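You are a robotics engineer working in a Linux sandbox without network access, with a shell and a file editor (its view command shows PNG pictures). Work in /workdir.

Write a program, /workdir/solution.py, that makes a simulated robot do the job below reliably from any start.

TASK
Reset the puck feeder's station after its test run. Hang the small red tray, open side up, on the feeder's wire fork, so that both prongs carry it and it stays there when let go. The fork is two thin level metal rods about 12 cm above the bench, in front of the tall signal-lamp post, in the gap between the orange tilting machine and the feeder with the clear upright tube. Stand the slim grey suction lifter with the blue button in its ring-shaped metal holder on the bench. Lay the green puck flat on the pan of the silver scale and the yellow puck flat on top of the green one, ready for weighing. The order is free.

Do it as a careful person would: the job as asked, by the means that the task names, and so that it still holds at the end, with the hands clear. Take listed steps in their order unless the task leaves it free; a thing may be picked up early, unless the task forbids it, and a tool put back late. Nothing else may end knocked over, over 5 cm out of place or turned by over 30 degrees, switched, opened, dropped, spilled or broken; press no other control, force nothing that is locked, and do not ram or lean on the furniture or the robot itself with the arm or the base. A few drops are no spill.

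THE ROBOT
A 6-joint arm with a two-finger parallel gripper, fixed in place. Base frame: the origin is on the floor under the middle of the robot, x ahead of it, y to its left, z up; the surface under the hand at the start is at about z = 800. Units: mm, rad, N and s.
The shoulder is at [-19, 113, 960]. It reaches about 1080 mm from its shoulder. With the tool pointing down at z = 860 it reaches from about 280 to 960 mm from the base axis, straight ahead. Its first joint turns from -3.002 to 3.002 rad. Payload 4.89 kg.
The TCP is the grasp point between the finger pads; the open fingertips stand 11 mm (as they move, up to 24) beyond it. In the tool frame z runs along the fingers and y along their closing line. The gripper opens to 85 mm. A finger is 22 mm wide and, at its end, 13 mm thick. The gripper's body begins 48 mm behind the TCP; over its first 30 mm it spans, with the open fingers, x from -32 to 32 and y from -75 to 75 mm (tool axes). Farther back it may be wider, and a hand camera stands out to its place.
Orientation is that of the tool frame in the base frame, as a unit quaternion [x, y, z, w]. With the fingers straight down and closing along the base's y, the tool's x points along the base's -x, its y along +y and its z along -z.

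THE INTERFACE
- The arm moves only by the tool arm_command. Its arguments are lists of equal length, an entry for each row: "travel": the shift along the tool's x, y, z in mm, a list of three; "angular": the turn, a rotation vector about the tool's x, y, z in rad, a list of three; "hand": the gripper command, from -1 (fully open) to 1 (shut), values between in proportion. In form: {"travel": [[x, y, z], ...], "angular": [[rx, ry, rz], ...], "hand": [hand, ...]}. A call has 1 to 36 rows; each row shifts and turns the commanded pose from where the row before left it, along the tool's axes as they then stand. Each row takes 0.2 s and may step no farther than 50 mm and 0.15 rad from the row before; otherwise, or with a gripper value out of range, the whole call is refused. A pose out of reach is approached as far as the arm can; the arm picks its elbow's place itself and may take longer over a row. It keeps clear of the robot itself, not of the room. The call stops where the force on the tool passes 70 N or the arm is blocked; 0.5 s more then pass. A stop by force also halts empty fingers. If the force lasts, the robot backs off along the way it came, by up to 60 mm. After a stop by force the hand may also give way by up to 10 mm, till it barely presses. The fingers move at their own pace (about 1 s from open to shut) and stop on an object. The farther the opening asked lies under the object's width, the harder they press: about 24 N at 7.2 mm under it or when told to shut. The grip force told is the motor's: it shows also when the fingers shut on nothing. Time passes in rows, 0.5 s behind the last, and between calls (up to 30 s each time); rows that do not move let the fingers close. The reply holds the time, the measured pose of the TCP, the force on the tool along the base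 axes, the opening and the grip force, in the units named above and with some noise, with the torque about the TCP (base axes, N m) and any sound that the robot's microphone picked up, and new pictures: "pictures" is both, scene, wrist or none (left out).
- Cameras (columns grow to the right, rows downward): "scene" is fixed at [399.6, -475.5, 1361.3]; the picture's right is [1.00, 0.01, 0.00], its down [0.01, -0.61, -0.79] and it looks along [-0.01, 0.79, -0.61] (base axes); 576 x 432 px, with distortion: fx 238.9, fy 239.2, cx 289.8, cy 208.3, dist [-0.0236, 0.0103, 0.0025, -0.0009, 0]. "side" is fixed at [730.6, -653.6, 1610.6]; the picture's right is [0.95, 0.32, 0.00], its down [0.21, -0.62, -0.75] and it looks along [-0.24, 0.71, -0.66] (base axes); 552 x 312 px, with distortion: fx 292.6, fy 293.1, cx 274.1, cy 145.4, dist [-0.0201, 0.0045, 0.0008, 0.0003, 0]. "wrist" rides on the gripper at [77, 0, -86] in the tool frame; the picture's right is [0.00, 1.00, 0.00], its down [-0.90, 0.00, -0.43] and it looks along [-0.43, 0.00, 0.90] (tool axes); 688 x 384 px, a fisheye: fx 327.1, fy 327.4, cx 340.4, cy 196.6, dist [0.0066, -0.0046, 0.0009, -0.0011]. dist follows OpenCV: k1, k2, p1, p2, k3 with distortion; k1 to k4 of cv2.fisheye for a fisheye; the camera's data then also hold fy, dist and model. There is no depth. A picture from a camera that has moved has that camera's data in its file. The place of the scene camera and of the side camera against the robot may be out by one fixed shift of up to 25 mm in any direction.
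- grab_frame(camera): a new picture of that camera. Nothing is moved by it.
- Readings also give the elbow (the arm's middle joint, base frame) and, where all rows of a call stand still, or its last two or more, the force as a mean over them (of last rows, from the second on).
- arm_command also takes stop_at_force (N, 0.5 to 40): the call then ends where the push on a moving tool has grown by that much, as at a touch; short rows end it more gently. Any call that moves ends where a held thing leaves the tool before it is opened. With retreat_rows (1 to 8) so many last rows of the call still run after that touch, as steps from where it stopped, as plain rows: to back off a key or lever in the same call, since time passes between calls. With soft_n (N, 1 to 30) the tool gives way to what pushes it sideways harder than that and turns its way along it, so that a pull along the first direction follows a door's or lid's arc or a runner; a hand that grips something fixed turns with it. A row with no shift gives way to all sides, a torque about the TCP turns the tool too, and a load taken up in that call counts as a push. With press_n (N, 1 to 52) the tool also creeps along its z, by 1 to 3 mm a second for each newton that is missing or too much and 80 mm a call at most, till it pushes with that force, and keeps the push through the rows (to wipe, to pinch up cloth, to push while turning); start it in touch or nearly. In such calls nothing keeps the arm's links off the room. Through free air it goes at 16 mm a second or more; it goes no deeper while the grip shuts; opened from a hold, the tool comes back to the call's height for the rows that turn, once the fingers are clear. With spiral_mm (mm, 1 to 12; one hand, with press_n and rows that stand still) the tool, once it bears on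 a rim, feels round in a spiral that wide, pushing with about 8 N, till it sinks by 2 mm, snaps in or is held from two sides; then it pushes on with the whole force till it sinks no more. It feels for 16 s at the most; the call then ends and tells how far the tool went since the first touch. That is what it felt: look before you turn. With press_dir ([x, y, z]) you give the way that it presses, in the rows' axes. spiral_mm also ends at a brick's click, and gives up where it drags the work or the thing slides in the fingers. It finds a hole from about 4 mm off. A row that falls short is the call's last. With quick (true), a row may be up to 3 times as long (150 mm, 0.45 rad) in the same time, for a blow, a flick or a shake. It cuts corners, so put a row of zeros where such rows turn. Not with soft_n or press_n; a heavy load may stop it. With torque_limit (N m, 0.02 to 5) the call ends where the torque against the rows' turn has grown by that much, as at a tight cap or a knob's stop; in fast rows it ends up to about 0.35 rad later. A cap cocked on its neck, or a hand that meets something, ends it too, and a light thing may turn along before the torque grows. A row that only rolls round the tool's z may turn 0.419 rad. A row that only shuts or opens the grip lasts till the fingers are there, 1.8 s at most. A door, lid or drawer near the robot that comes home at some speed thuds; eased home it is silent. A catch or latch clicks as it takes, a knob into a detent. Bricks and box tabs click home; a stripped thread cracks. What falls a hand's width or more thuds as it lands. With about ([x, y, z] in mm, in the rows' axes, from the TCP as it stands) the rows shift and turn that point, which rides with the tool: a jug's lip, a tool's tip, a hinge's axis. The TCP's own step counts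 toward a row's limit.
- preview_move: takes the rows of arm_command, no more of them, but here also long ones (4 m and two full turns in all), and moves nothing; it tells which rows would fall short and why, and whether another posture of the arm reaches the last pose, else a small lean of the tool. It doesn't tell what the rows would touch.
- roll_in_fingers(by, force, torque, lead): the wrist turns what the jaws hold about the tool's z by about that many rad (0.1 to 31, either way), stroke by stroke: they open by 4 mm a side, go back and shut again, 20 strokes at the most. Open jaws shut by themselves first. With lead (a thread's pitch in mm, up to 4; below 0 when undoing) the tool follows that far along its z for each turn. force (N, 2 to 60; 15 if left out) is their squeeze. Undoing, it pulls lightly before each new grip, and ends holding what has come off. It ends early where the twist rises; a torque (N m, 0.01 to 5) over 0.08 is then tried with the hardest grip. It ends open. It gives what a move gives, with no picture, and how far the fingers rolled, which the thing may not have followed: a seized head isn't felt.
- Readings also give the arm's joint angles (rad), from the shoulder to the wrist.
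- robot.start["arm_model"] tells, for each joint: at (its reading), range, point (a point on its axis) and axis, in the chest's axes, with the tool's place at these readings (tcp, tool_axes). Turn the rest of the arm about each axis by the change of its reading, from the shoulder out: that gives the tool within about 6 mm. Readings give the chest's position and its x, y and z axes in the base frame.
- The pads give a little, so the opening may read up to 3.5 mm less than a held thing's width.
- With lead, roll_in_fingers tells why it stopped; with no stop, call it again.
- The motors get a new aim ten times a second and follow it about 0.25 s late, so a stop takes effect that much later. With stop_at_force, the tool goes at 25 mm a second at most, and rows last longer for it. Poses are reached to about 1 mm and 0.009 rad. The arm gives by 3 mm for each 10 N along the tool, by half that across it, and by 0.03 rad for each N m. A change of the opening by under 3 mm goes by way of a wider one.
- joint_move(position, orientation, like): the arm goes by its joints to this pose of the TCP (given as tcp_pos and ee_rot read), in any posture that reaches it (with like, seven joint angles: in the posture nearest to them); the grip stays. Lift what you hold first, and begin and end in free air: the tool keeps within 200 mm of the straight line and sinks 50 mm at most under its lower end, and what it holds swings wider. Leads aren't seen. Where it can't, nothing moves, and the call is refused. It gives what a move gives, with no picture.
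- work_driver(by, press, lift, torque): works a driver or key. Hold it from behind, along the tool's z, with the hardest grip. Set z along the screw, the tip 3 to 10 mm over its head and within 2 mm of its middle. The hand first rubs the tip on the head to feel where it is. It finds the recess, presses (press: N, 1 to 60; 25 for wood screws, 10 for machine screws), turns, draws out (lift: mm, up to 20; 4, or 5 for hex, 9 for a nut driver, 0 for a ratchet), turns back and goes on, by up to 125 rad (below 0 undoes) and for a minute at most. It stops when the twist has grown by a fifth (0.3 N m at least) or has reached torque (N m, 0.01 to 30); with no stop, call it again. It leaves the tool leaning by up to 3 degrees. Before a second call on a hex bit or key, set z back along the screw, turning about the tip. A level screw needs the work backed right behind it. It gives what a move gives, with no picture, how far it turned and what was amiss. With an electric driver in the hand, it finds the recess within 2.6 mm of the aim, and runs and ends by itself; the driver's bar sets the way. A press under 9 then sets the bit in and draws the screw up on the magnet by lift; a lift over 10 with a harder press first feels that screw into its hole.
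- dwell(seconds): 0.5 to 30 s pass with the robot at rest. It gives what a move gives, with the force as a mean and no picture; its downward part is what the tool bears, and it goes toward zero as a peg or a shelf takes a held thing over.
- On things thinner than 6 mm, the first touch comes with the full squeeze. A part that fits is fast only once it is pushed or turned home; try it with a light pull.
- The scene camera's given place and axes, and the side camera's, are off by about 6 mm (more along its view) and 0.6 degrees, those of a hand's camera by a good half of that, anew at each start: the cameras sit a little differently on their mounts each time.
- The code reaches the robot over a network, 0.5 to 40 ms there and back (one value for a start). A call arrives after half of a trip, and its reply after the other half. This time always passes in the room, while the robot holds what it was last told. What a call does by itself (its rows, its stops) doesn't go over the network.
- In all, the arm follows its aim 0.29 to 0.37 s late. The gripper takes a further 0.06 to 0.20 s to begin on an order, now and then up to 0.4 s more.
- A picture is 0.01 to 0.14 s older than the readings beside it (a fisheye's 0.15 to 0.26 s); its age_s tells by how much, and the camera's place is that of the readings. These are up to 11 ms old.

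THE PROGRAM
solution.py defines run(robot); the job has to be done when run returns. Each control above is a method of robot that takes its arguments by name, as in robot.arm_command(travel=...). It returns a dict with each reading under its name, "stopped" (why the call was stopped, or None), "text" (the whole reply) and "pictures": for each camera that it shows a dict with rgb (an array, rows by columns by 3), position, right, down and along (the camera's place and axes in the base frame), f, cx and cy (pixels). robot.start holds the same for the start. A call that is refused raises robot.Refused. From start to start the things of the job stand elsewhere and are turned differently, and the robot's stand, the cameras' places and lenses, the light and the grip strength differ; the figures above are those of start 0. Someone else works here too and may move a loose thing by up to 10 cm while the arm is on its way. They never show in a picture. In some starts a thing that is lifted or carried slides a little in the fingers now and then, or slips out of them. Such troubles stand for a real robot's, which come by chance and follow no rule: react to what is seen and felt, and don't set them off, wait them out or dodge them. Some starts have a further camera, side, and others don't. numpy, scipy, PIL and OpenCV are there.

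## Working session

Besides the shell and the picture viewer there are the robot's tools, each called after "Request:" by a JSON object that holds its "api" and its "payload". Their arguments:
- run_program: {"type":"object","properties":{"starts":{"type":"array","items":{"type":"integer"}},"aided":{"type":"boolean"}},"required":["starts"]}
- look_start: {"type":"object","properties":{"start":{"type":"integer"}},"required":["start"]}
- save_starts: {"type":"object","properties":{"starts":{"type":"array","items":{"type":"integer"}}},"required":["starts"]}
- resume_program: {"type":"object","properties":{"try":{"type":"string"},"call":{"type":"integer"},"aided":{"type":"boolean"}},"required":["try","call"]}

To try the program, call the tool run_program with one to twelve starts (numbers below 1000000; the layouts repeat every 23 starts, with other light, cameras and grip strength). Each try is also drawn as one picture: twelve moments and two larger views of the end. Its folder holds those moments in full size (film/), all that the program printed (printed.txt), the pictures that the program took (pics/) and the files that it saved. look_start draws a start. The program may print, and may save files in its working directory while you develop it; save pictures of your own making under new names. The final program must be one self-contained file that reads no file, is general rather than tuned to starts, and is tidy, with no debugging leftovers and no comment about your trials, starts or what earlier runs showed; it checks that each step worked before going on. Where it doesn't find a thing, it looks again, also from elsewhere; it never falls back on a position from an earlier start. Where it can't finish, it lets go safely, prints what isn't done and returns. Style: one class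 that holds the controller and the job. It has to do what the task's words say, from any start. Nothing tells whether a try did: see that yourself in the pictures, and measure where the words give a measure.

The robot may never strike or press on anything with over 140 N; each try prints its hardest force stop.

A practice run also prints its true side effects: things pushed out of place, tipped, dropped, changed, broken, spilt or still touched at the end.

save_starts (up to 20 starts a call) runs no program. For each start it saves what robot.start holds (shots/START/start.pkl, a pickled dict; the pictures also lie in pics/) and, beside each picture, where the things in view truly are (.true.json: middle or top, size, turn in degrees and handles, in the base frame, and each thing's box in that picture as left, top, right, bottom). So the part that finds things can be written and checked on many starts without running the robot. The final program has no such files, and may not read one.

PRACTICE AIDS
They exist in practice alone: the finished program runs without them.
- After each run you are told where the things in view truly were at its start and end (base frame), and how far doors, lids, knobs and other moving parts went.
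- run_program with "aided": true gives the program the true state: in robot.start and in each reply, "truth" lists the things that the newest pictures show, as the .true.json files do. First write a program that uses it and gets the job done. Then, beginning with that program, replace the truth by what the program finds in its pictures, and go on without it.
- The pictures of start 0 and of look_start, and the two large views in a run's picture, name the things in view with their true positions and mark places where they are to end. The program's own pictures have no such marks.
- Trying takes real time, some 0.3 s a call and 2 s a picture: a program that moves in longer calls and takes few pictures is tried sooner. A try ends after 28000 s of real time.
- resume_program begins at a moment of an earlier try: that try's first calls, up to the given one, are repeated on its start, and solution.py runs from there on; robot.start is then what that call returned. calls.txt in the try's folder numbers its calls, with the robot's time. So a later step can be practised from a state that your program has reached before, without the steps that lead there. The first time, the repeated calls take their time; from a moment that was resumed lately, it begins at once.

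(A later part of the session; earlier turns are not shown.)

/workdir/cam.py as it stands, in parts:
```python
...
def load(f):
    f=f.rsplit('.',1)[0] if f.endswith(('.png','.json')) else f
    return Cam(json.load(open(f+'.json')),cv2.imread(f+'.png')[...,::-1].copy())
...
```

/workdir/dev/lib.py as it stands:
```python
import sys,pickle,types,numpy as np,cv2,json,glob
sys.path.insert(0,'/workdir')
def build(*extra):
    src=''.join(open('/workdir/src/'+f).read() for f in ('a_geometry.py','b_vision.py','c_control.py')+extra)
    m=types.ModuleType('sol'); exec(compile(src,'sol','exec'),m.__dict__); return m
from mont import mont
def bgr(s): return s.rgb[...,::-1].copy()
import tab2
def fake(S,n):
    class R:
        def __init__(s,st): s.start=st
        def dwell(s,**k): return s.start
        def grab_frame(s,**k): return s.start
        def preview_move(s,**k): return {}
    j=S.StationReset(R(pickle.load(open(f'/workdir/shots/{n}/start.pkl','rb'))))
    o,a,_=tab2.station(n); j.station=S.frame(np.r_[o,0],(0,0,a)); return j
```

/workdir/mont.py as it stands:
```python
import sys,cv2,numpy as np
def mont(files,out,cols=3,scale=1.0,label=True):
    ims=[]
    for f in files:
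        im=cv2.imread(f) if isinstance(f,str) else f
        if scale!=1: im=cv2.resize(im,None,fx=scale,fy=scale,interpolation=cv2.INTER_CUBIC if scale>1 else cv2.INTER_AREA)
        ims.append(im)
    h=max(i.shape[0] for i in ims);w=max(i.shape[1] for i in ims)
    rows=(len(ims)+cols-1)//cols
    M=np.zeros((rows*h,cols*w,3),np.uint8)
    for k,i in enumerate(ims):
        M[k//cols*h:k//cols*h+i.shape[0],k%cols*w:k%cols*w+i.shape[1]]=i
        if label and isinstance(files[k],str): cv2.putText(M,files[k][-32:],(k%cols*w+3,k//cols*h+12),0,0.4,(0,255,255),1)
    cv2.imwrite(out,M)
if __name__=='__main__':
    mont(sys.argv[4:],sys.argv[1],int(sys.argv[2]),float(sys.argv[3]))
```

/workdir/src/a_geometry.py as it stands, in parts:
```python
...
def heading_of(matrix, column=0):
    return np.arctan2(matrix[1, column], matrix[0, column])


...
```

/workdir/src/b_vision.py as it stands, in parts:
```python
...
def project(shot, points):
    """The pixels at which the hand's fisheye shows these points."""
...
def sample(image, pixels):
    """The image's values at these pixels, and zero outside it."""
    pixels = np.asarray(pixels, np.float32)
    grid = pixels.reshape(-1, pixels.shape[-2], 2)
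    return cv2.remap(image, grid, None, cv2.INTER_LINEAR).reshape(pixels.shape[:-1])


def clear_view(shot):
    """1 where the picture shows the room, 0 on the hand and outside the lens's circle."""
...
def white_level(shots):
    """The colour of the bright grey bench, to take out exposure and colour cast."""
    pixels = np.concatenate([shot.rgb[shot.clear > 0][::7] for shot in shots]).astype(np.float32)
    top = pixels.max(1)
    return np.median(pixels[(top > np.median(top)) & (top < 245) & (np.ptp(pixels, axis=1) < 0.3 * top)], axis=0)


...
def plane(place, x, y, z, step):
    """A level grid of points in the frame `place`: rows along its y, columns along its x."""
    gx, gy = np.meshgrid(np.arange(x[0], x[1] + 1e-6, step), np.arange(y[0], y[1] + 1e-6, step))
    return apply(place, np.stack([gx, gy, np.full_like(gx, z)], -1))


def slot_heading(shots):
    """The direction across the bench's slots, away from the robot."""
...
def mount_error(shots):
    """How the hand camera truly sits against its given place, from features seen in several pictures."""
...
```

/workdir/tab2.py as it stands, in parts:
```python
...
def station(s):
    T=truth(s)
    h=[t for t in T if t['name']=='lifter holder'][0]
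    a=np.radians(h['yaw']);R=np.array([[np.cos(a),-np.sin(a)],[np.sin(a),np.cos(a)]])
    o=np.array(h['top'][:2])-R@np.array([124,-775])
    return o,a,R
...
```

Request:
{"api": "run_program", "payload": {"starts": [1,3,4,5,7,11,12,13,17,19,21,32], "aided": true}}

```text
start 1: the program ran to its end; ended at 52 s after 56 calls; force stops 0; side effects: none; picture: runs/011_start1/film.png
truly, at the start (base frame, mm): catch tray middle [393.0, 383.0, 817.0], turned 167.0 degrees; tray fork under the feeder outlet top [75.0, 789.0, 925.0], turned 45.0 degrees; suction lifter middle [639.0, 488.0, 864.0], turned -55.0 degrees; lifter holder top [711.0, 329.0, 842.0], turned 45.0 degrees; puck middle [545.0, 681.0, 810.0], turned -155.0 degrees; bench scale pan top [406.0, 82.0, 818.0], turned 45.0 degrees; puck middle [443.0, 709.0, 810.0], turned 155.0 degrees; bench scale tare button middle [518.0, 47.0, 819.0], slid to -0.0 (shut 0.0, open 2.0); square block middle [579.0, 156.0, 814.0], turned 50.0 degrees; square block middle [535.0, 200.0, 814.0], turned 56.0 degrees; bench scale middle [419.0, 69.0, 809.0], turned 45.0 degrees; square block middle [622.0, 199.0, 814.0], turned 37.0 degrees; square block middle [578.0, 243.0, 814.0], turned 42.0 degrees
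truly, at the end (base frame, mm): catch tray middle [393.0, 383.0, 817.0], turned 167.0 degrees; tray fork under the feeder outlet top [75.0, 789.0, 925.0], turned 45.0 degrees; suction lifter middle [639.0, 488.0, 864.0], turned -55.0 degrees; lifter holder top [711.0, 329.0, 842.0], turned 45.0 degrees; puck middle [545.0, 681.0, 810.0], turned -155.0 degrees; bench scale pan top [406.0, 82.0, 818.0], turned 45.0 degrees; puck middle [443.0, 709.0, 810.0], turned 155.0 degrees; orange cradle middle [74.0, 596.0, 1057.0], turned to 41.0 degrees (shut -45.0, open 45.0); pusher middle [207.0, 921.0, 1055.0], slid to 0.0 (shut 0.0, open 78.0); box middle [500.0, 815.0, 1016.0], turned 46.0 degrees; box middle [500.0, 818.0, 996.0], turned 46.0 degrees; box middle [523.0, 838.0, 1016.0], turned 45.0 degrees; box middle [522.0, 840.0, 996.0], turned 46.0 degrees; pocket tray middle [625.0, 798.0, 1009.0], turned 46.0 degrees
truly, parts that move: bench scale tare button slides from 0 (shut) to 2 (open) mm: -0 at the start, -0 to -0 on the way, -0 at the end; orange cradle turns from -45 (shut) to 45 (open) degrees: 41 at the start, 41 to 41 on the way, 41 at the end; lifter button slides from 0 (shut) to 2 (open) mm: -0 at the start, -0 to -0 on the way, -0 at the end; mode switch turns from -35 (shut) to 35 (open) degrees: 35 at the start, 35 to 35 on the way, 35 at the end; pendant feed key slides from 0 (shut) to 2 (open) mm: -0 at the start, -0 to -0 on the way, -0 at the end; scan key slides from 0 (shut) to 2 (open) mm: -0 at the start, -0 to -0 on the way, -0 at the end; clear key slides from 0 (shut) to 2 (open) mm: -0 at the start, -0 to -0 on the way, -0 at the end; pusher slides from 0 (shut) to 78 (open) mm: 0 at the start, 0 to 0 on the way, 0 at the end
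rough err [-42.  -5.]

start 3: the program ran to its end; ended at 56 s after 55 calls; force stops 0; side effects: none; picture: runs/011_start3/film.png
truly, at the start (base frame, mm): catch tray middle [402.0, -209.0, 817.0], turned 91.0 degrees; tray fork under the feeder outlet top [931.0, -75.0, 925.0], turned -45.0 degrees; suction lifter middle [726.0, -408.0, 864.0], turned 85.0 degrees; lifter holder top [471.0, -710.0, 842.0], turned -45.0 degrees; puck middle [776.0, -546.0, 810.0], turned -9.0 degrees; bench scale pan top [285.0, -344.0, 818.0], turned -45.0 degrees; puck middle [818.0, -338.0, 810.0], turned 118.0 degrees; orange cradle middle [738.0, -74.0, 1057.0], turned to 41.0 degrees (shut -45.0, open 45.0)
truly, at the end (base frame, mm): catch tray middle [402.0, -209.0, 817.0], turned 91.0 degrees; tray fork under the feeder outlet top [931.0, -75.0, 925.0], turned -45.0 degrees; suction lifter middle [726.0, -408.0, 864.0], turned 85.0 degrees; lifter holder top [471.0, -710.0, 842.0], turned -45.0 degrees; puck middle [776.0, -546.0, 810.0], turned -9.0 degrees; bench scale pan top [285.0, -344.0, 818.0], turned -45.0 degrees; puck middle [818.0, -338.0, 810.0], turned 118.0 degrees; orange cradle middle [738.0, -74.0, 1057.0], turned to 41.0 degrees (shut -45.0, open 45.0); pusher middle [1062.0, -206.0, 1055.0], slid to 0.0 (shut 0.0, open 78.0); lifter button middle [726.0, -408.0, 931.0], slid to -0.0 (shut 0.0, open 2.0); box middle [957.0, -500.0, 1016.0], turned -44.0 degrees; box middle [959.0, -500.0, 996.0], turned -44.0 degrees; box middle [982.0, -522.0, 996.0], turned -44.0 degrees; box middle [980.0, -522.0, 1016.0], turned -45.0 degrees; pocket tray middle [940.0, -624.0, 1009.0], turned -44.0 degrees
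truly, parts that move: orange cradle turns from -45 (shut) to 45 (open) degrees: 41 at the start, 41 to 41 on the way, 41 at the end; lifter button slides from 0 (shut) to 2 (open) mm: -0 at the start, -0 to -0 on the way, -0 at the end; bench scale tare button slides from 0 (shut) to 2 (open) mm: -0 at the start, -0 to -0 on the way, -0 at the end; pendant feed key slides from 0 (shut) to 2 (open) mm: -0 at the start, -0 to -0 on the way, -0 at the end; scan key slides from 0 (shut) to 2 (open) mm: -0 at the start, -0 to -0 on the way, -0 at the end; clear key slides from 0 (shut) to 2 (open) mm: -0 at the start, -0 to -0 on the way, -0 at the end; mode switch turns from -35 (shut) to 35 (open) degrees: 35 at the start, 35 to 35 on the way, 35 at the end; pusher slides from 0 (shut) to 78 (open) mm: 0 at the start, 0 to 0 on the way, 0 at the end
rough err [-20.  20.]

start 4: the program ran to its end; ended at 56 s after 56 calls; force stops 0; side effects: none; picture: runs/011_start4/film.png
truly, at the start (base frame, mm): catch tray middle [334.0, -263.0, 817.0], turned 41.0 degrees; tray fork under the feeder outlet top [860.0, -75.0, 925.0], turned -45.0 degrees; suction lifter middle [552.0, -493.0, 864.0], turned -96.0 degrees; lifter holder top [400.0, -710.0, 842.0], turned -45.0 degrees; puck middle [600.0, -647.0, 810.0], turned 75.0 degrees; bench scale pan top [156.0, -402.0, 818.0], turned -45.0 degrees; puck middle [764.0, -447.0, 810.0], turned -162.0 degrees; orange cradle middle [667.0, -74.0, 1057.0], turned to 41.0 degrees (shut -45.0, open 45.0)
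truly, at the end (base frame, mm): catch tray middle [334.0, -263.0, 817.0], turned 41.0 degrees; tray fork under the feeder outlet top [860.0, -75.0, 925.0], turned -45.0 degrees; suction lifter middle [552.0, -493.0, 864.0], turned -96.0 degrees; lifter holder top [400.0, -710.0, 842.0], turned -45.0 degrees; puck middle [600.0, -647.0, 810.0], turned 75.0 degrees; bench scale pan top [156.0, -402.0, 818.0], turned -45.0 degrees; puck middle [764.0, -447.0, 810.0], turned -162.0 degrees; orange cradle middle [667.0, -74.0, 1057.0], turned to 41.0 degrees (shut -45.0, open 45.0); pusher middle [992.0, -206.0, 1055.0], slid to 0.0 (shut 0.0, open 78.0); box middle [889.0, -500.0, 996.0], turned -44.0 degrees; box middle [886.0, -500.0, 1016.0], turned -44.0 degrees; box middle [911.0, -522.0, 996.0], turned -44.0 degrees; box middle [909.0, -522.0, 1016.0], turned -45.0 degrees; lifter button middle [552.0, -493.0, 931.0], slid to -0.0 (shut 0.0, open 2.0); pocket tray middle [869.0, -625.0, 1009.0], turned -44.0 degrees
truly, parts that move: orange cradle turns from -45 (shut) to 45 (open) degrees: 41 at the start, 41 to 41 on the way, 41 at the end; lifter button slides from 0 (shut) to 2 (open) mm: -0 at the start, -0 to -0 on the way, -0 at the end; bench scale tare button slides from 0 (shut) to 2 (open) mm: -0 at the start, -0 to -0 on the way, -0 at the end; pendant feed key slides from 0 (shut) to 2 (open) mm: -0 at the start, -0 to -0 on the way, -0 at the end; scan key slides from 0 (shut) to 2 (open) mm: -0 at the start, -0 to -0 on the way, -0 at the end; mode switch turns from -35 (shut) to 35 (open) degrees: 35 at the start, 35 to 35 on the way, 35 at the end; clear key slides from 0 (shut) to 2 (open) mm: -0 at the start, -0 to -0 on the way, -0 at the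 end; pusher slides from 0 (shut) to 78 (open) mm: 0 at the start, 0 to 0 on the way, 0 at the end
rough err [-15.  -6.]

start 5: the program ran to its end; ended at 57 s after 55 calls; force stops 0; side effects: none; picture: runs/011_start5/film.png
truly, at the start (base frame, mm): catch tray middle [567.0, -306.0, 817.0], turned -163.0 degrees; tray fork under the feeder outlet top [931.0, -75.0, 925.0], turned -45.0 degrees; suction lifter middle [710.0, -373.0, 864.0], turned -83.0 degrees; lifter holder top [471.0, -710.0, 842.0], turned -45.0 degrees; puck middle [639.0, -426.0, 810.0], turned 173.0 degrees; bench scale pan top [335.0, -294.0, 818.0], turned -45.0 degrees; puck middle [743.0, -527.0, 810.0], turned 45.0 degrees; orange cradle middle [738.0, -74.0, 1057.0], turned to 41.0 degrees (shut -45.0, open 45.0); lifter button middle [710.0, -373.0, 931.0], slid to -0.0 (shut 0.0, open 2.0); square block middle [453.0, -423.0, 814.0], turned -34.0 degrees
truly, at the end (base frame, mm): catch tray middle [567.0, -306.0, 817.0], turned -163.0 degrees; tray fork under the feeder outlet top [931.0, -75.0, 925.0], turned -45.0 degrees; suction lifter middle [710.0, -373.0, 864.0], turned -83.0 degrees; lifter holder top [471.0, -710.0, 842.0], turned -45.0 degrees; puck middle [639.0, -426.0, 810.0], turned 173.0 degrees; bench scale pan top [335.0, -294.0, 818.0], turned -45.0 degrees; puck middle [743.0, -527.0, 810.0], turned 45.0 degrees; orange cradle middle [738.0, -74.0, 1057.0], turned to 41.0 degrees (shut -45.0, open 45.0); pusher middle [1062.0, -206.0, 1055.0], slid to 0.0 (shut 0.0, open 78.0); lifter button middle [710.0, -373.0, 931.0], slid to -0.0 (shut 0.0, open 2.0); box middle [957.0, -500.0, 1016.0], turned -44.0 degrees; box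 middle [959.0, -500.0, 996.0], turned -44.0 degrees; box middle [982.0, -522.0, 996.0], turned -44.0 degrees; box middle [980.0, -522.0, 1016.0], turned -45.0 degrees; pocket tray middle [940.0, -624.0, 1009.0], turned -44.0 degrees
truly, parts that move: orange cradle turns from -45 (shut) to 45 (open) degrees: 41 at the start, 41 to 41 on the way, 41 at the end; lifter button slides from 0 (shut) to 2 (open) mm: -0 at the start, -0 to -0 on the way, -0 at the end; bench scale tare button slides from 0 (shut) to 2 (open) mm: -0 at the start, -0 to -0 on the way, -0 at the end; pendant feed key slides from 0 (shut) to 2 (open) mm: -0 at the start, -0 to -0 on the way, -0 at the end; scan key slides from 0 (shut) to 2 (open) mm: -0 at the start, -0 to -0 on the way, -0 at the end; mode switch turns from -35 (shut) to 35 (open) degrees: 35 at the start, 35 to 35 on the way, 35 at the end; clear key slides from 0 (shut) to 2 (open) mm: -0 at the start, -0 to -0 on the way, -0 at the end; pusher slides from 0 (shut) to 78 (open) mm: 0 at the start, 0 to 0 on the way, 0 at the end
rough err [-15.  -1.]

start 7: the program ran to its end; ended at 60 s after 55 calls; force stops 0; side effects: none; picture: runs/011_start7/film.png
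truly, at the start (base frame, mm): catch tray middle [363.0, -269.0, 817.0], turned 23.0 degrees; tray fork under the feeder outlet top [860.0, -146.0, 925.0], turned -45.0 degrees; suction lifter middle [643.0, -705.0, 864.0], turned 32.0 degrees; lifter holder top [400.0, -781.0, 842.0], turned -45.0 degrees; puck middle [570.0, -611.0, 810.0], turned 115.0 degrees; bench scale pan top [168.0, -411.0, 818.0], turned -45.0 degrees; puck middle [780.0, -515.0, 810.0], turned -79.0 degrees; bench scale middle [155.0, -424.0, 809.0], turned -45.0 degrees; square block middle [286.0, -540.0, 814.0], turned -34.0 degrees; orange cradle middle [667.0, -145.0, 1057.0], turned to 41.0 degrees (shut -45.0, open 45.0)
truly, at the end (base frame, mm): catch tray middle [363.0, -269.0, 817.0], turned 23.0 degrees; tray fork under the feeder outlet top [860.0, -146.0, 925.0], turned -45.0 degrees; suction lifter middle [643.0, -705.0, 864.0], turned 32.0 degrees; lifter holder top [400.0, -781.0, 842.0], turned -45.0 degrees; puck middle [570.0, -611.0, 810.0], turned 115.0 degrees; bench scale pan top [168.0, -411.0, 818.0], turned -45.0 degrees; puck middle [780.0, -515.0, 810.0], turned -79.0 degrees; orange cradle middle [667.0, -145.0, 1057.0], turned to 41.0 degrees (shut -45.0, open 45.0); pusher middle [992.0, -277.0, 1055.0], slid to 0.0 (shut 0.0, open 78.0); box middle [886.0, -571.0, 1016.0], turned -44.0 degrees; box middle [888.0, -571.0, 996.0], turned -44.0 degrees; box middle [911.0, -593.0, 996.0], turned -44.0 degrees; box middle [909.0, -593.0, 1016.0], turned -45.0 degrees; pocket tray middle [869.0, -696.0, 1009.0], turned -44.0 degrees
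truly, parts that move: orange cradle turns from -45 (shut) to 45 (open) degrees: 41 at the start, 41 to 41 on the way, 41 at the end; bench scale tare button slides from 0 (shut) to 2 (open) mm: -0 at the start, -0 to -0 on the way, -0 at the end; lifter button slides from 0 (shut) to 2 (open) mm: -0 at the start, -0 to -0 on the way, -0 at the end; pendant feed key slides from 0 (shut) to 2 (open) mm: -0 at the start, -0 to -0 on the way, -0 at the end; scan key slides from 0 (shut) to 2 (open) mm: -0 at the start, -0 to -0 on the way, -0 at the end; clear key slides from 0 (shut) to 2 (open) mm: -0 at the start, -0 to -0 on the way, -0 at the end; mode switch turns from -35 (shut) to 35 (open) degrees: 35 at the start, 35 to 35 on the way, 35 at the end; pusher slides from 0 (shut) to 78 (open) mm: 0 at the start, 0 to 0 on the way, 0 at the end
rough err [-14.  10.]

start 11: the program ran to its end; ended at 56 s after 55 calls; force stops 0; side effects: none; picture: runs/011_start11/film.png
truly, at the start (base frame, mm): catch tray middle [485.0, -93.0, 817.0], turned 6.0 degrees; suction lifter middle [669.0, -143.0, 864.0], turned -120.0 degrees; lifter holder top [735.0, -370.0, 842.0], turned 0.0 degrees; puck middle [748.0, -125.0, 810.0], turned -41.0 degrees; bench scale pan top [345.0, -377.0, 818.0], turned 0.0 degrees; puck middle [832.0, -22.0, 810.0], turned -156.0 degrees; lifter button middle [669.0, -143.0, 931.0], slid to -0.0 (shut 0.0, open 2.0); square block middle [520.0, -385.0, 814.0], turned 11.0 degrees; square block middle [580.0, -385.0, 814.0], turned -3.0 degrees; square block middle [520.0, -447.0, 814.0], turned 5.0 degrees; square block middle [640.0, -385.0, 814.0], turned 6.0 degrees; block tray middle [580.0, -415.0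, 808.0], turned -1.0 degrees; square block middle [580.0, -447.0, 814.0], turned -8.0 degrees; bench scale middle [345.0, -395.0, 809.0], turned 0.0 degrees; bench scale tare button middle [400.0, -481.0, 819.0], slid to -0.0 (shut 0.0, open 2.0); square block middle [640.0, -447.0, 814.0], turned 2.0 degrees
truly, at the end (base frame, mm): catch tray middle [485.0, -93.0, 817.0], turned 6.0 degrees; tray fork under the feeder outlet top [611.0, 405.0, 925.0], turned 0.0 degrees; suction lifter middle [669.0, -143.0, 864.0], turned -120.0 degrees; lifter holder top [735.0, -370.0, 842.0], turned 0.0 degrees; puck middle [748.0, -125.0, 810.0], turned -41.0 degrees; bench scale pan top [345.0, -377.0, 818.0], turned 0.0 degrees; puck middle [832.0, -22.0, 810.0], turned -156.0 degrees; orange cradle middle [474.0, 269.0, 1057.0], turned to 41.0 degrees (shut -45.0, open 45.0); pusher middle [797.0, 405.0, 1055.0], slid to 0.0 (shut 0.0, open 78.0); box middle [930.0, 123.0, 1016.0], turned 1.0 degrees; box middle [932.0, 125.0, 996.0], turned 1.0 degrees; box middle [962.0, 123.0, 1016.0], turned 0.0 degrees; box middle [963.0, 125.0, 996.0], turned 1.0 degrees; pocket tray middle [1006.0, 22.0, 1009.0], turned 1.0 degrees
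truly, parts that move: lifter button slides from 0 (shut) to 2 (open) mm: -0 at the start, -0 to -0 on the way, -0 at the end; bench scale tare button slides from 0 (shut) to 2 (open) mm: -0 at the start, -0 to -0 on the way, -0 at the end; orange cradle turns from -45 (shut) to 45 (open) degrees: 41 at the start, 41 to 41 on the way, 41 at the end; pusher slides from 0 (shut) to 78 (open) mm: 0 at the start, 0 to 0 on the way, 0 at the end; pendant feed key slides from 0 (shut) to 2 (open) mm: -0 at the start, -0 to -0 on the way, -0 at the end; scan key slides from 0 (shut) to 2 (open) mm: -0 at the start, -0 to -0 on the way, -0 at the end; clear key slides from 0 (shut) to 2 (open) mm: -0 at the start, -0 to -0 on the way, -0 at the end
rough err [-32.  12.]

start 12: the program ran to its end; ended at 53 s after 56 calls; force stops 0; side effects: none; picture: runs/011_start12/film.png
truly, at the start (base frame, mm): catch tray middle [302.0, 585.0, 817.0], turned 95.0 degrees; tray fork under the feeder outlet top [4.0, 860.0, 925.0], turned 45.0 degrees; suction lifter middle [474.0, 478.0, 864.0], turned -63.0 degrees; lifter holder top [640.0, 400.0, 842.0], turned 45.0 degrees; puck middle [432.0, 528.0, 810.0], turned -150.0 degrees; bench scale pan top [359.0, 129.0, 818.0], turned 45.0 degrees; puck middle [598.0, 562.0, 810.0], turned 4.0 degrees; lifter button middle [474.0, 478.0, 931.0], slid to -0.0 (shut 0.0, open 2.0); orange cradle middle [3.0, 667.0, 1057.0], turned to 41.0 degrees (shut -45.0, open 45.0)
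truly, at the end (base frame, mm): catch tray middle [302.0, 585.0, 817.0], turned 95.0 degrees; tray fork under the feeder outlet top [4.0, 860.0, 925.0], turned 45.0 degrees; suction lifter middle [474.0, 478.0, 864.0], turned -63.0 degrees; lifter holder top [640.0, 400.0, 842.0], turned 45.0 degrees; puck middle [432.0, 528.0, 810.0], turned -150.0 degrees; bench scale pan top [359.0, 129.0, 818.0], turned 45.0 degrees; puck middle [598.0, 562.0, 810.0], turned 4.0 degrees; orange cradle middle [3.0, 667.0, 1057.0], turned to 41.0 degrees (shut -45.0, open 45.0); pusher middle [136.0, 992.0, 1055.0], slid to 0.0 (shut 0.0, open 78.0); box middle [430.0, 886.0, 1016.0], turned 46.0 degrees; box middle [429.0, 888.0, 996.0], turned 46.0 degrees; box middle [451.0, 911.0, 996.0], turned 46.0 degrees; box middle [452.0, 909.0, 1016.0], turned 45.0 degrees; pocket tray middle [554.0, 869.0, 1009.0], turned 46.0 degrees
truly, parts that move: lifter button slides from 0 (shut) to 2 (open) mm: -0 at the start, -0 to -0 on the way, -0 at the end; orange cradle turns from -45 (shut) to 45 (open) degrees: 41 at the start, 41 to 41 on the way, 41 at the end; bench scale tare button slides from 0 (shut) to 2 (open) mm: -0 at the start, -0 to -0 on the way, -0 at the end; pendant feed key slides from 0 (shut) to 2 (open) mm: -0 at the start, -0 to -0 on the way, -0 at the end; scan key slides from 0 (shut) to 2 (open) mm: -0 at the start, -0 to -0 on the way, -0 at the end; mode switch turns from -35 (shut) to 35 (open) degrees: 35 at the start, 35 to 35 on the way, 35 at the end; clear key slides from 0 (shut) to 2 (open) mm: -0 at the start, -0 to -0 on the way, -0 at the end; pusher slides from 0 (shut) to 78 (open) mm: 0 at the start, 0 to 0 on the way, 0 at the end
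rough err [-33. -67.]

start 13: the program ran to its end; ended at 58 s after 52 calls; force stops 0; side effects: none; picture: runs/011_start13/film.png
truly, at the start (base frame, mm): catch tray middle [456.0, -193.0, 817.0], turned -121.0 degrees; tray fork under the feeder outlet top [931.0, -145.0, 925.0], turned -45.0 degrees; suction lifter middle [659.0, -673.0, 864.0], turned 159.0 degrees; lifter holder top [471.0, -781.0, 842.0], turned -45.0 degrees; puck middle [784.0, -554.0, 810.0], turned 118.0 degrees; bench scale pan top [330.0, -370.0, 818.0], turned -45.0 degrees; puck middle [691.0, -580.0, 810.0], turned 49.0 degrees; orange cradle middle [738.0, -145.0, 1057.0], turned to 41.0 degrees (shut -45.0, open 45.0)
truly, at the end (base frame, mm): catch tray middle [456.0, -193.0, 817.0], turned -121.0 degrees; tray fork under the feeder outlet top [931.0, -145.0, 925.0], turned -45.0 degrees; suction lifter middle [659.0, -673.0, 864.0], turned 159.0 degrees; lifter holder top [471.0, -781.0, 842.0], turned -45.0 degrees; puck middle [784.0, -554.0, 810.0], turned 118.0 degrees; bench scale pan top [330.0, -370.0, 818.0], turned -45.0 degrees; puck middle [691.0, -580.0, 810.0], turned 49.0 degrees; orange cradle middle [738.0, -145.0, 1057.0], turned to 41.0 degrees (shut -45.0, open 45.0); pusher middle [1062.0, -277.0, 1055.0], slid to 0.0 (shut 0.0, open 78.0); box middle [957.0, -571.0, 1016.0], turned -44.0 degrees; box middle [959.0, -570.0, 996.0], turned -44.0 degrees; box middle [982.0, -592.0, 996.0], turned -44.0 degrees; box middle [980.0, -593.0, 1016.0], turned -45.0 degrees; pocket tray middle [940.0, -695.0, 1009.0], turned -44.0 degrees; lifter button middle [659.0, -673.0, 931.0], slid to -0.0 (shut 0.0, open 2.0)
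truly, parts that move: orange cradle turns from -45 (shut) to 45 (open) degrees: 41 at the start, 41 to 41 on the way, 41 at the end; bench scale tare button slides from 0 (shut) to 2 (open) mm: -0 at the start, -0 to -0 on the way, -0 at the end; lifter button slides from 0 (shut) to 2 (open) mm: -0 at the start, -0 to -0 on the way, -0 at the end; pendant feed key slides from 0 (shut) to 2 (open) mm: -0 at the start, -0 to -0 on the way, -0 at the end; scan key slides from 0 (shut) to 2 (open) mm: -0 at the start, -0 to -0 on the way, -0 at the end; clear key slides from 0 (shut) to 2 (open) mm: -0 at the start, -0 to -0 on the way, -0 at the end; mode switch turns from -35 (shut) to 35 (open) degrees: 35 at the start, 35 to 35 on the way, 35 at the end; pusher slides from 0 (shut) to 78 (open) mm: 0 at the start, 0 to 0 on the way, 0 at the end
rough err [-19.   4.]
110 -230 no clear way for the arm

start 17: the program ran to its end; ended at 51 s after 56 calls; force stops 0; side effects: none; picture: runs/011_start17/film.png
truly, at the start (base frame, mm): catch tray middle [235.0, 712.0, 817.0], turned -90.0 degrees; tray fork under the feeder outlet top [4.0, 860.0, 925.0], turned 45.0 degrees; suction lifter middle [390.0, 663.0, 864.0], turned 155.0 degrees; lifter holder top [640.0, 400.0, 842.0], turned 45.0 degrees; puck middle [448.0, 728.0, 810.0], turned 1.0 degrees; bench scale pan top [254.0, 234.0, 818.0], turned 45.0 degrees; puck middle [334.0, 856.0, 810.0], turned -140.0 degrees; bench scale tare button middle [366.0, 199.0, 819.0], slid to -0.0 (shut 0.0, open 2.0); square block middle [427.0, 308.0, 814.0], turned 50.0 degrees; square block middle [470.0, 351.0, 814.0], turned 37.0 degrees; square block middle [383.0, 352.0, 814.0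], turned 56.0 degrees; bench scale middle [267.0, 221.0, 809.0], turned 45.0 degrees; square block middle [426.0, 395.0, 814.0], turned 42.0 degrees; block tray middle [447.0, 373.0, 808.0], turned 44.0 degrees
truly, at the end (base frame, mm): catch tray middle [235.0, 712.0, 817.0], turned -90.0 degrees; tray fork under the feeder outlet top [4.0, 860.0, 925.0], turned 45.0 degrees; suction lifter middle [390.0, 663.0, 864.0], turned 155.0 degrees; lifter holder top [640.0, 400.0, 842.0], turned 45.0 degrees; puck middle [448.0, 728.0, 810.0], turned 1.0 degrees; bench scale pan top [254.0, 234.0, 818.0], turned 45.0 degrees; puck middle [334.0, 856.0, 810.0], turned -140.0 degrees; orange cradle middle [3.0, 667.0, 1057.0], turned to 41.0 degrees (shut -45.0, open 45.0); pusher middle [136.0, 992.0, 1055.0], slid to 0.0 (shut 0.0, open 78.0); lifter button middle [390.0, 663.0, 931.0], slid to -0.0 (shut 0.0, open 2.0); box middle [430.0, 886.0, 1016.0], turned 46.0 degrees; box middle [429.0, 888.0, 996.0], turned 46.0 degrees; box middle [451.0, 911.0, 996.0], turned 46.0 degrees; box middle [452.0, 909.0, 1016.0], turned 45.0 degrees; pocket tray middle [554.0, 869.0, 1009.0], turned 46.0 degrees
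truly, parts that move: bench scale tare button slides from 0 (shut) to 2 (open) mm: -0 at the start, -0 to -0 on the way, -0 at the end; lifter button slides from 0 (shut) to 2 (open) mm: -0 at the start, -0 to -0 on the way, -0 at the end; orange cradle turns from -45 (shut) to 45 (open) degrees: 41 at the start, 41 to 41 on the way, 41 at the end; mode switch turns from -35 (shut) to 35 (open) degrees: 35 at the start, 35 to 35 on the way, 35 at the end; pendant feed key slides from 0 (shut) to 2 (open) mm: -0 at the start, -0 to -0 on the way, -0 at the end; scan key slides from 0 (shut) to 2 (open) mm: -0 at the start, -0 to -0 on the way, -0 at the end; clear key slides from 0 (shut) to 2 (open) mm: -0 at the start, -0 to -0 on the way, -0 at the end; pusher slides from 0 (shut) to 78 (open) mm: 0 at the start, 0 to 0 on the way, 0 at the end
rough err [-34. -65.]

start 19: the program ran to its end; ended at 55 s after 55 calls; force stops 0; side effects: none; picture: runs/011_start19/film.png
truly, at the start (base frame, mm): catch tray middle [413.0, 472.0, 817.0], turned -23.0 degrees; tray fork under the feeder outlet top [75.0, 789.0, 925.0], turned 45.0 degrees; suction lifter middle [564.0, 643.0, 864.0], turned -70.0 degrees; lifter holder top [711.0, 329.0, 842.0], turned 45.0 degrees; puck middle [621.0, 580.0, 810.0], turned 154.0 degrees; bench scale pan top [320.0, 168.0, 818.0], turned 45.0 degrees; puck middle [344.0, 664.0, 810.0], turned 110.0 degrees; orange cradle middle [74.0, 596.0, 1057.0], turned to 41.0 degrees (shut -45.0, open 45.0)
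truly, at the end (base frame, mm): catch tray middle [413.0, 472.0, 817.0], turned -23.0 degrees; tray fork under the feeder outlet top [75.0, 789.0, 925.0], turned 45.0 degrees; suction lifter middle [564.0, 643.0, 864.0], turned -70.0 degrees; lifter holder top [711.0, 329.0, 842.0], turned 45.0 degrees; puck middle [621.0, 580.0, 810.0], turned 154.0 degrees; bench scale pan top [320.0, 168.0, 818.0], turned 45.0 degrees; puck middle [344.0, 664.0, 810.0], turned 110.0 degrees; orange cradle middle [74.0, 596.0, 1057.0], turned to 41.0 degrees (shut -45.0, open 45.0); pusher middle [207.0, 921.0, 1055.0], slid to 0.0 (shut 0.0, open 78.0); box middle [500.0, 815.0, 1016.0], turned 46.0 degrees; box middle [500.0, 818.0, 996.0], turned 46.0 degrees; box middle [522.0, 840.0, 996.0], turned 46.0 degrees; box middle [523.0, 838.0, 1016.0], turned 45.0 degrees; lifter button middle [564.0, 643.0, 931.0], slid to -0.0 (shut 0.0, open 2.0); pocket tray middle [625.0, 798.0, 1009.0], turned 46.0 degrees
truly, parts that move: orange cradle turns from -45 (shut) to 45 (open) degrees: 41 at the start, 41 to 41 on the way, 41 at the end; bench scale tare button slides from 0 (shut) to 2 (open) mm: -0 at the start, -0 to -0 on the way, -0 at the end; lifter button slides from 0 (shut) to 2 (open) mm: -0 at the start, -0 to -0 on the way, -0 at the end; pendant feed key slides from 0 (shut) to 2 (open) mm: -0 at the start, -0 to -0 on the way, -0 at the end; scan key slides from 0 (shut) to 2 (open) mm: -0 at the start, -0 to -0 on the way, -0 at the end; clear key slides from 0 (shut) to 2 (open) mm: -0 at the start, -0 to -0 on the way, -0 at the end; mode switch turns from -35 (shut) to 35 (open) degrees: 35 at the start, 35 to 35 on the way, 35 at the end; pusher slides from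 0 (shut) to 78 (open) mm: 0 at the start, 0 to 0 on the way, 0 at the end
rough err [-41.  -7.]

start 21: the program ran to its end; ended at 53 s after 55 calls; force stops 0; side effects: none; picture: runs/011_start21/film.png
truly, at the start (base frame, mm): catch tray middle [668.0, 241.0, 817.0], turned -67.0 degrees; tray fork under the feeder outlet top [611.0, 705.0, 925.0], turned 0.0 degrees; suction lifter middle [789.0, 380.0, 864.0], turned -21.0 degrees; lifter holder top [735.0, -70.0, 842.0], turned 0.0 degrees; puck middle [678.0, 389.0, 810.0], turned 2.0 degrees; bench scale pan top [345.0, 94.0, 818.0], turned 0.0 degrees; puck middle [843.0, 228.0, 810.0], turned 134.0 degrees; orange cradle middle [474.0, 569.0, 1057.0], turned to 41.0 degrees (shut -45.0, open 45.0); bench scale middle [345.0, 76.0, 809.0], turned 0.0 degrees; square block middle [520.0, 86.0, 814.0], turned 11.0 degrees; square block middle [580.0, 86.0, 814.0], turned -3.0 degrees; bench scale tare button middle [400.0, -10.0, 819.0], slid to -0.0 (shut 0.0, open 2.0); square block middle [520.0, 24.0, 814.0], turned 5.0 degrees
truly, at the end (base frame, mm): catch tray middle [668.0, 241.0, 817.0], turned -67.0 degrees; tray fork under the feeder outlet top [611.0, 705.0, 925.0], turned 0.0 degrees; suction lifter middle [789.0, 380.0, 864.0], turned -21.0 degrees; lifter holder top [735.0, -70.0, 842.0], turned 0.0 degrees; puck middle [678.0, 389.0, 810.0], turned 2.0 degrees; bench scale pan top [345.0, 94.0, 818.0], turned 0.0 degrees; puck middle [843.0, 228.0, 810.0], turned 134.0 degrees; orange cradle middle [474.0, 569.0, 1057.0], turned to 41.0 degrees (shut -45.0, open 45.0); pusher middle [797.0, 705.0, 1055.0], slid to 0.0 (shut 0.0, open 78.0); box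 middle [930.0, 423.0, 1016.0], turned 1.0 degrees; box middle [932.0, 425.0, 996.0], turned 1.0 degrees; box middle [963.0, 425.0, 996.0], turned 1.0 degrees; box middle [962.0, 423.0, 1016.0], turned 0.0 degrees; pocket tray middle [1006.0, 322.0, 1009.0], turned 1.0 degrees
truly, parts that move: orange cradle turns from -45 (shut) to 45 (open) degrees: 41 at the start, 41 to 41 on the way, 41 at the end; bench scale tare button slides from 0 (shut) to 2 (open) mm: -0 at the start, -0 to -0 on the way, -0 at the end; lifter button slides from 0 (shut) to 2 (open) mm: -0 at the start, -0 to -0 on the way, -0 at the end; pendant feed key slides from 0 (shut) to 2 (open) mm: -0 at the start, -0 to -0 on the way, -0 at the end; scan key slides from 0 (shut) to 2 (open) mm: -0 at the start, -0 to -0 on the way, -0 at the end; mode switch turns from -35 (shut) to 35 (open) degrees: 35 at the start, 35 to 35 on the way, 35 at the end; clear key slides from 0 (shut) to 2 (open) mm: -0 at the start, -0 to -0 on the way, -0 at the end; pusher slides from 0 (shut) to 78 (open) mm: 0 at the start, 0 to 0 on the way, 0 at the end
rough err [-27. -28.]

start 32: the program ran to its end; ended at 58 s after 55 calls; force stops 0; side effects: none; picture: runs/011_start32/film.png
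truly, at the start (base frame, mm): catch tray middle [674.0, 164.0, 817.0], turned -30.0 degrees; tray fork under the feeder outlet top [661.0, 555.0, 925.0], turned 0.0 degrees; suction lifter middle [892.0, -69.0, 864.0], turned -136.0 degrees; lifter holder top [785.0, -220.0, 842.0], turned 0.0 degrees; puck middle [792.0, 202.0, 810.0], turned 120.0 degrees; bench scale pan top [395.0, -88.0, 818.0], turned 0.0 degrees; puck middle [788.0, 307.0, 810.0], turned 7.0 degrees; orange cradle middle [524.0, 419.0, 1057.0], turned to 41.0 degrees (shut -45.0, open 45.0); bench scale middle [395.0, -106.0, 809.0], turned 0.0 degrees; square block middle [570.0, -96.0, 814.0], turned 11.0 degrees; square block middle [630.0, -96.0, 814.0], turned -3.0 degrees
truly, at the end (base frame, mm): catch tray middle [674.0, 164.0, 817.0], turned -30.0 degrees; tray fork under the feeder outlet top [661.0, 555.0, 925.0], turned 0.0 degrees; suction lifter middle [892.0, -69.0, 864.0], turned -136.0 degrees; lifter holder top [785.0, -220.0, 842.0], turned 0.0 degrees; puck middle [792.0, 202.0, 810.0], turned 120.0 degrees; bench scale pan top [395.0, -88.0, 818.0], turned 0.0 degrees; puck middle [788.0, 307.0, 810.0], turned 7.0 degrees; orange cradle middle [524.0, 419.0, 1057.0], turned to 41.0 degrees (shut -45.0, open 45.0); pusher middle [847.0, 555.0, 1055.0], slid to 0.0 (shut 0.0, open 78.0); box middle [982.0, 275.0, 996.0], turned 1.0 degrees; box middle [980.0, 273.0, 1016.0], turned 1.0 degrees; box middle [1013.0, 275.0, 996.0], turned 1.0 degrees; box middle [1012.0, 273.0, 1016.0], turned 0.0 degrees; pocket tray middle [1056.0, 172.0, 1009.0], turned 1.0 degrees
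truly, parts that move: orange cradle turns from -45 (shut) to 45 (open) degrees: 41 at the start, 41 to 41 on the way, 41 at the end; bench scale tare button slides from 0 (shut) to 2 (open) mm: -0 at the start, -0 to -0 on the way, -0 at the end; lifter button slides from 0 (shut) to 2 (open) mm: -0 at the start, -0 to -0 on the way, -0 at the end; pusher slides from 0 (shut) to 78 (open) mm: 0 at the start, 0 to 0 on the way, 0 at the end; pendant feed key slides from 0 (shut) to 2 (open) mm: -0 at the start, -0 to -0 on the way, -0 at the end; scan key slides from 0 (shut) to 2 (open) mm: -0 at the start, -0 to -0 on the way, -0 at the end; clear key slides from 0 (shut) to 2 (open) mm: -0 at the start, -0 to -0 on the way, -0 at the end; mode switch turns from -35 (shut) to 35 (open) degrees: 35 at the start, 35 to 35 on the way, 35 at the end
rough err [-21.  26.]
```

```bash
cd /workdir; cat >> dev/lib.py <<'E'
STARTS=[1,3,4,5,7,11,12,13,17,19,21,32]
def survey(S,n,run='011',cal=True):
    import os
    A,B,F,rough=pickle.load(open(f'/workdir/runs/{run}_start{n}/survey.pkl','rb'))
    j=fake(S,n); w=S.white_level(A+B)
    for s in A+B+F: s.white=w; s.layers={}; s.clear=S.clear_view(s)
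    f=f'/workdir/runs/{run}_start{n}/mount.npy'
    if not os.path.exists(f): np.save(f,S.mount_error(A+B))
    j.mount=np.load(f); j.white=w
    if cal:
        for s in A+B+F: s.camera=s.given@j.mount
    return j,A,B,F
def rgb_over(S,shots,pts):
    out=[]
    for s in shots:
        p=S.project(s,pts); m=S.sample(s.clear,p)
        out.append((cv2.remap(s.rgb,p.astype(np.float32),None,cv2.INTER_CUBIC)*(0.3+0.7*m[...,None])).astype(np.uint8)[::-1,:,::-1])
    return out
E
cat > dev/e6.py <<'E'
import sys,time; sys.path.insert(0,'dev')
from lib import *
S=build(); ims=[]
for n in STARTS:
    t=time.time(); j,A,B,F=survey(S,n)
    print(n,np.round(j.mount[:3,3],1),np.round(np.degrees(S.Rotation.from_matrix(j.mount[:3,:3]).as_rotvec()),2),'head err %.3f'%np.degrees(S.slot_heading(A+B)-S.heading_of(j.station)),np.round(j.white),'%.1fs'%(time.time()-t))
    if n in (1,11,12,4):
        g=S.plane(j.station@S.CRADLE,(-60,60),(-139,-19),47,0.75)
        ims+=rgb_over(S,A[:4],g)
        g=S.plane(j.station,(64,184),(-835,-715),866,0.75)
        ims+=rgb_over(S,[A[1],A[2],B[2],B[3],B[4],B[5]],g)
mont(ims,'pics/m.png',10)
E
python3 dev/e6.py
```

```text
1 [1.4 3.1 4.9] [ 0.02 -0.13  0.03] head err -0.064 [161. 150. 140.] 4.6s
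3 [-0.4  1.3 -1.3] [-0.11 -0.17 -0.18] head err 0.017 [156. 150. 137.] 3.9s
4 [ 1.6 -1.7 -1.5] [-0.05  0.32 -0.49] head err 0.018 [138. 137. 133.] 4.0s
5 [-0.3 -1.3 -1.3] [0.04 0.09 0.08] head err 0.060 [144. 141. 135.] 4.1s
7 [1.2 0.4 1.6] [-0.29  0.2  -0.04] head err -0.002 [151. 144. 135.] 4.1s
11 [-2.6  2.3  2.7] [-0.09 -0.13 -0.34] head err -0.019 [153. 146. 138.] 3.4s
12 [-0.8  0.7 -7.9] [-0.03  0.29 -0.02] head err -0.060 [153. 151. 146.] 4.6s
13 [ 2.2  1.2 -1.1] [0.15 0.26 0.32] head err 0.067 [154. 154. 146.] 4.2s
17 [1.2 0.6 3.2] [ 0.61  0.08 -0.  ] head err 0.005 [143. 144. 141.] 3.5s
19 [-0.1  5.1  0.3] [-0.19 -0.05 -0.12] head err 0.014 [177. 173. 165.] 4.9s
21 [ 4.3 -1.5 -7. ] [ 0.17 -0.07  0.02] head err 0.021 [167. 166. 164.] 4.2s
32 [ 4.6 -1.2  1.2] [ 0.15 -0.02  0.11] head err 0.022 [161. 155. 144.] 4.4s
```

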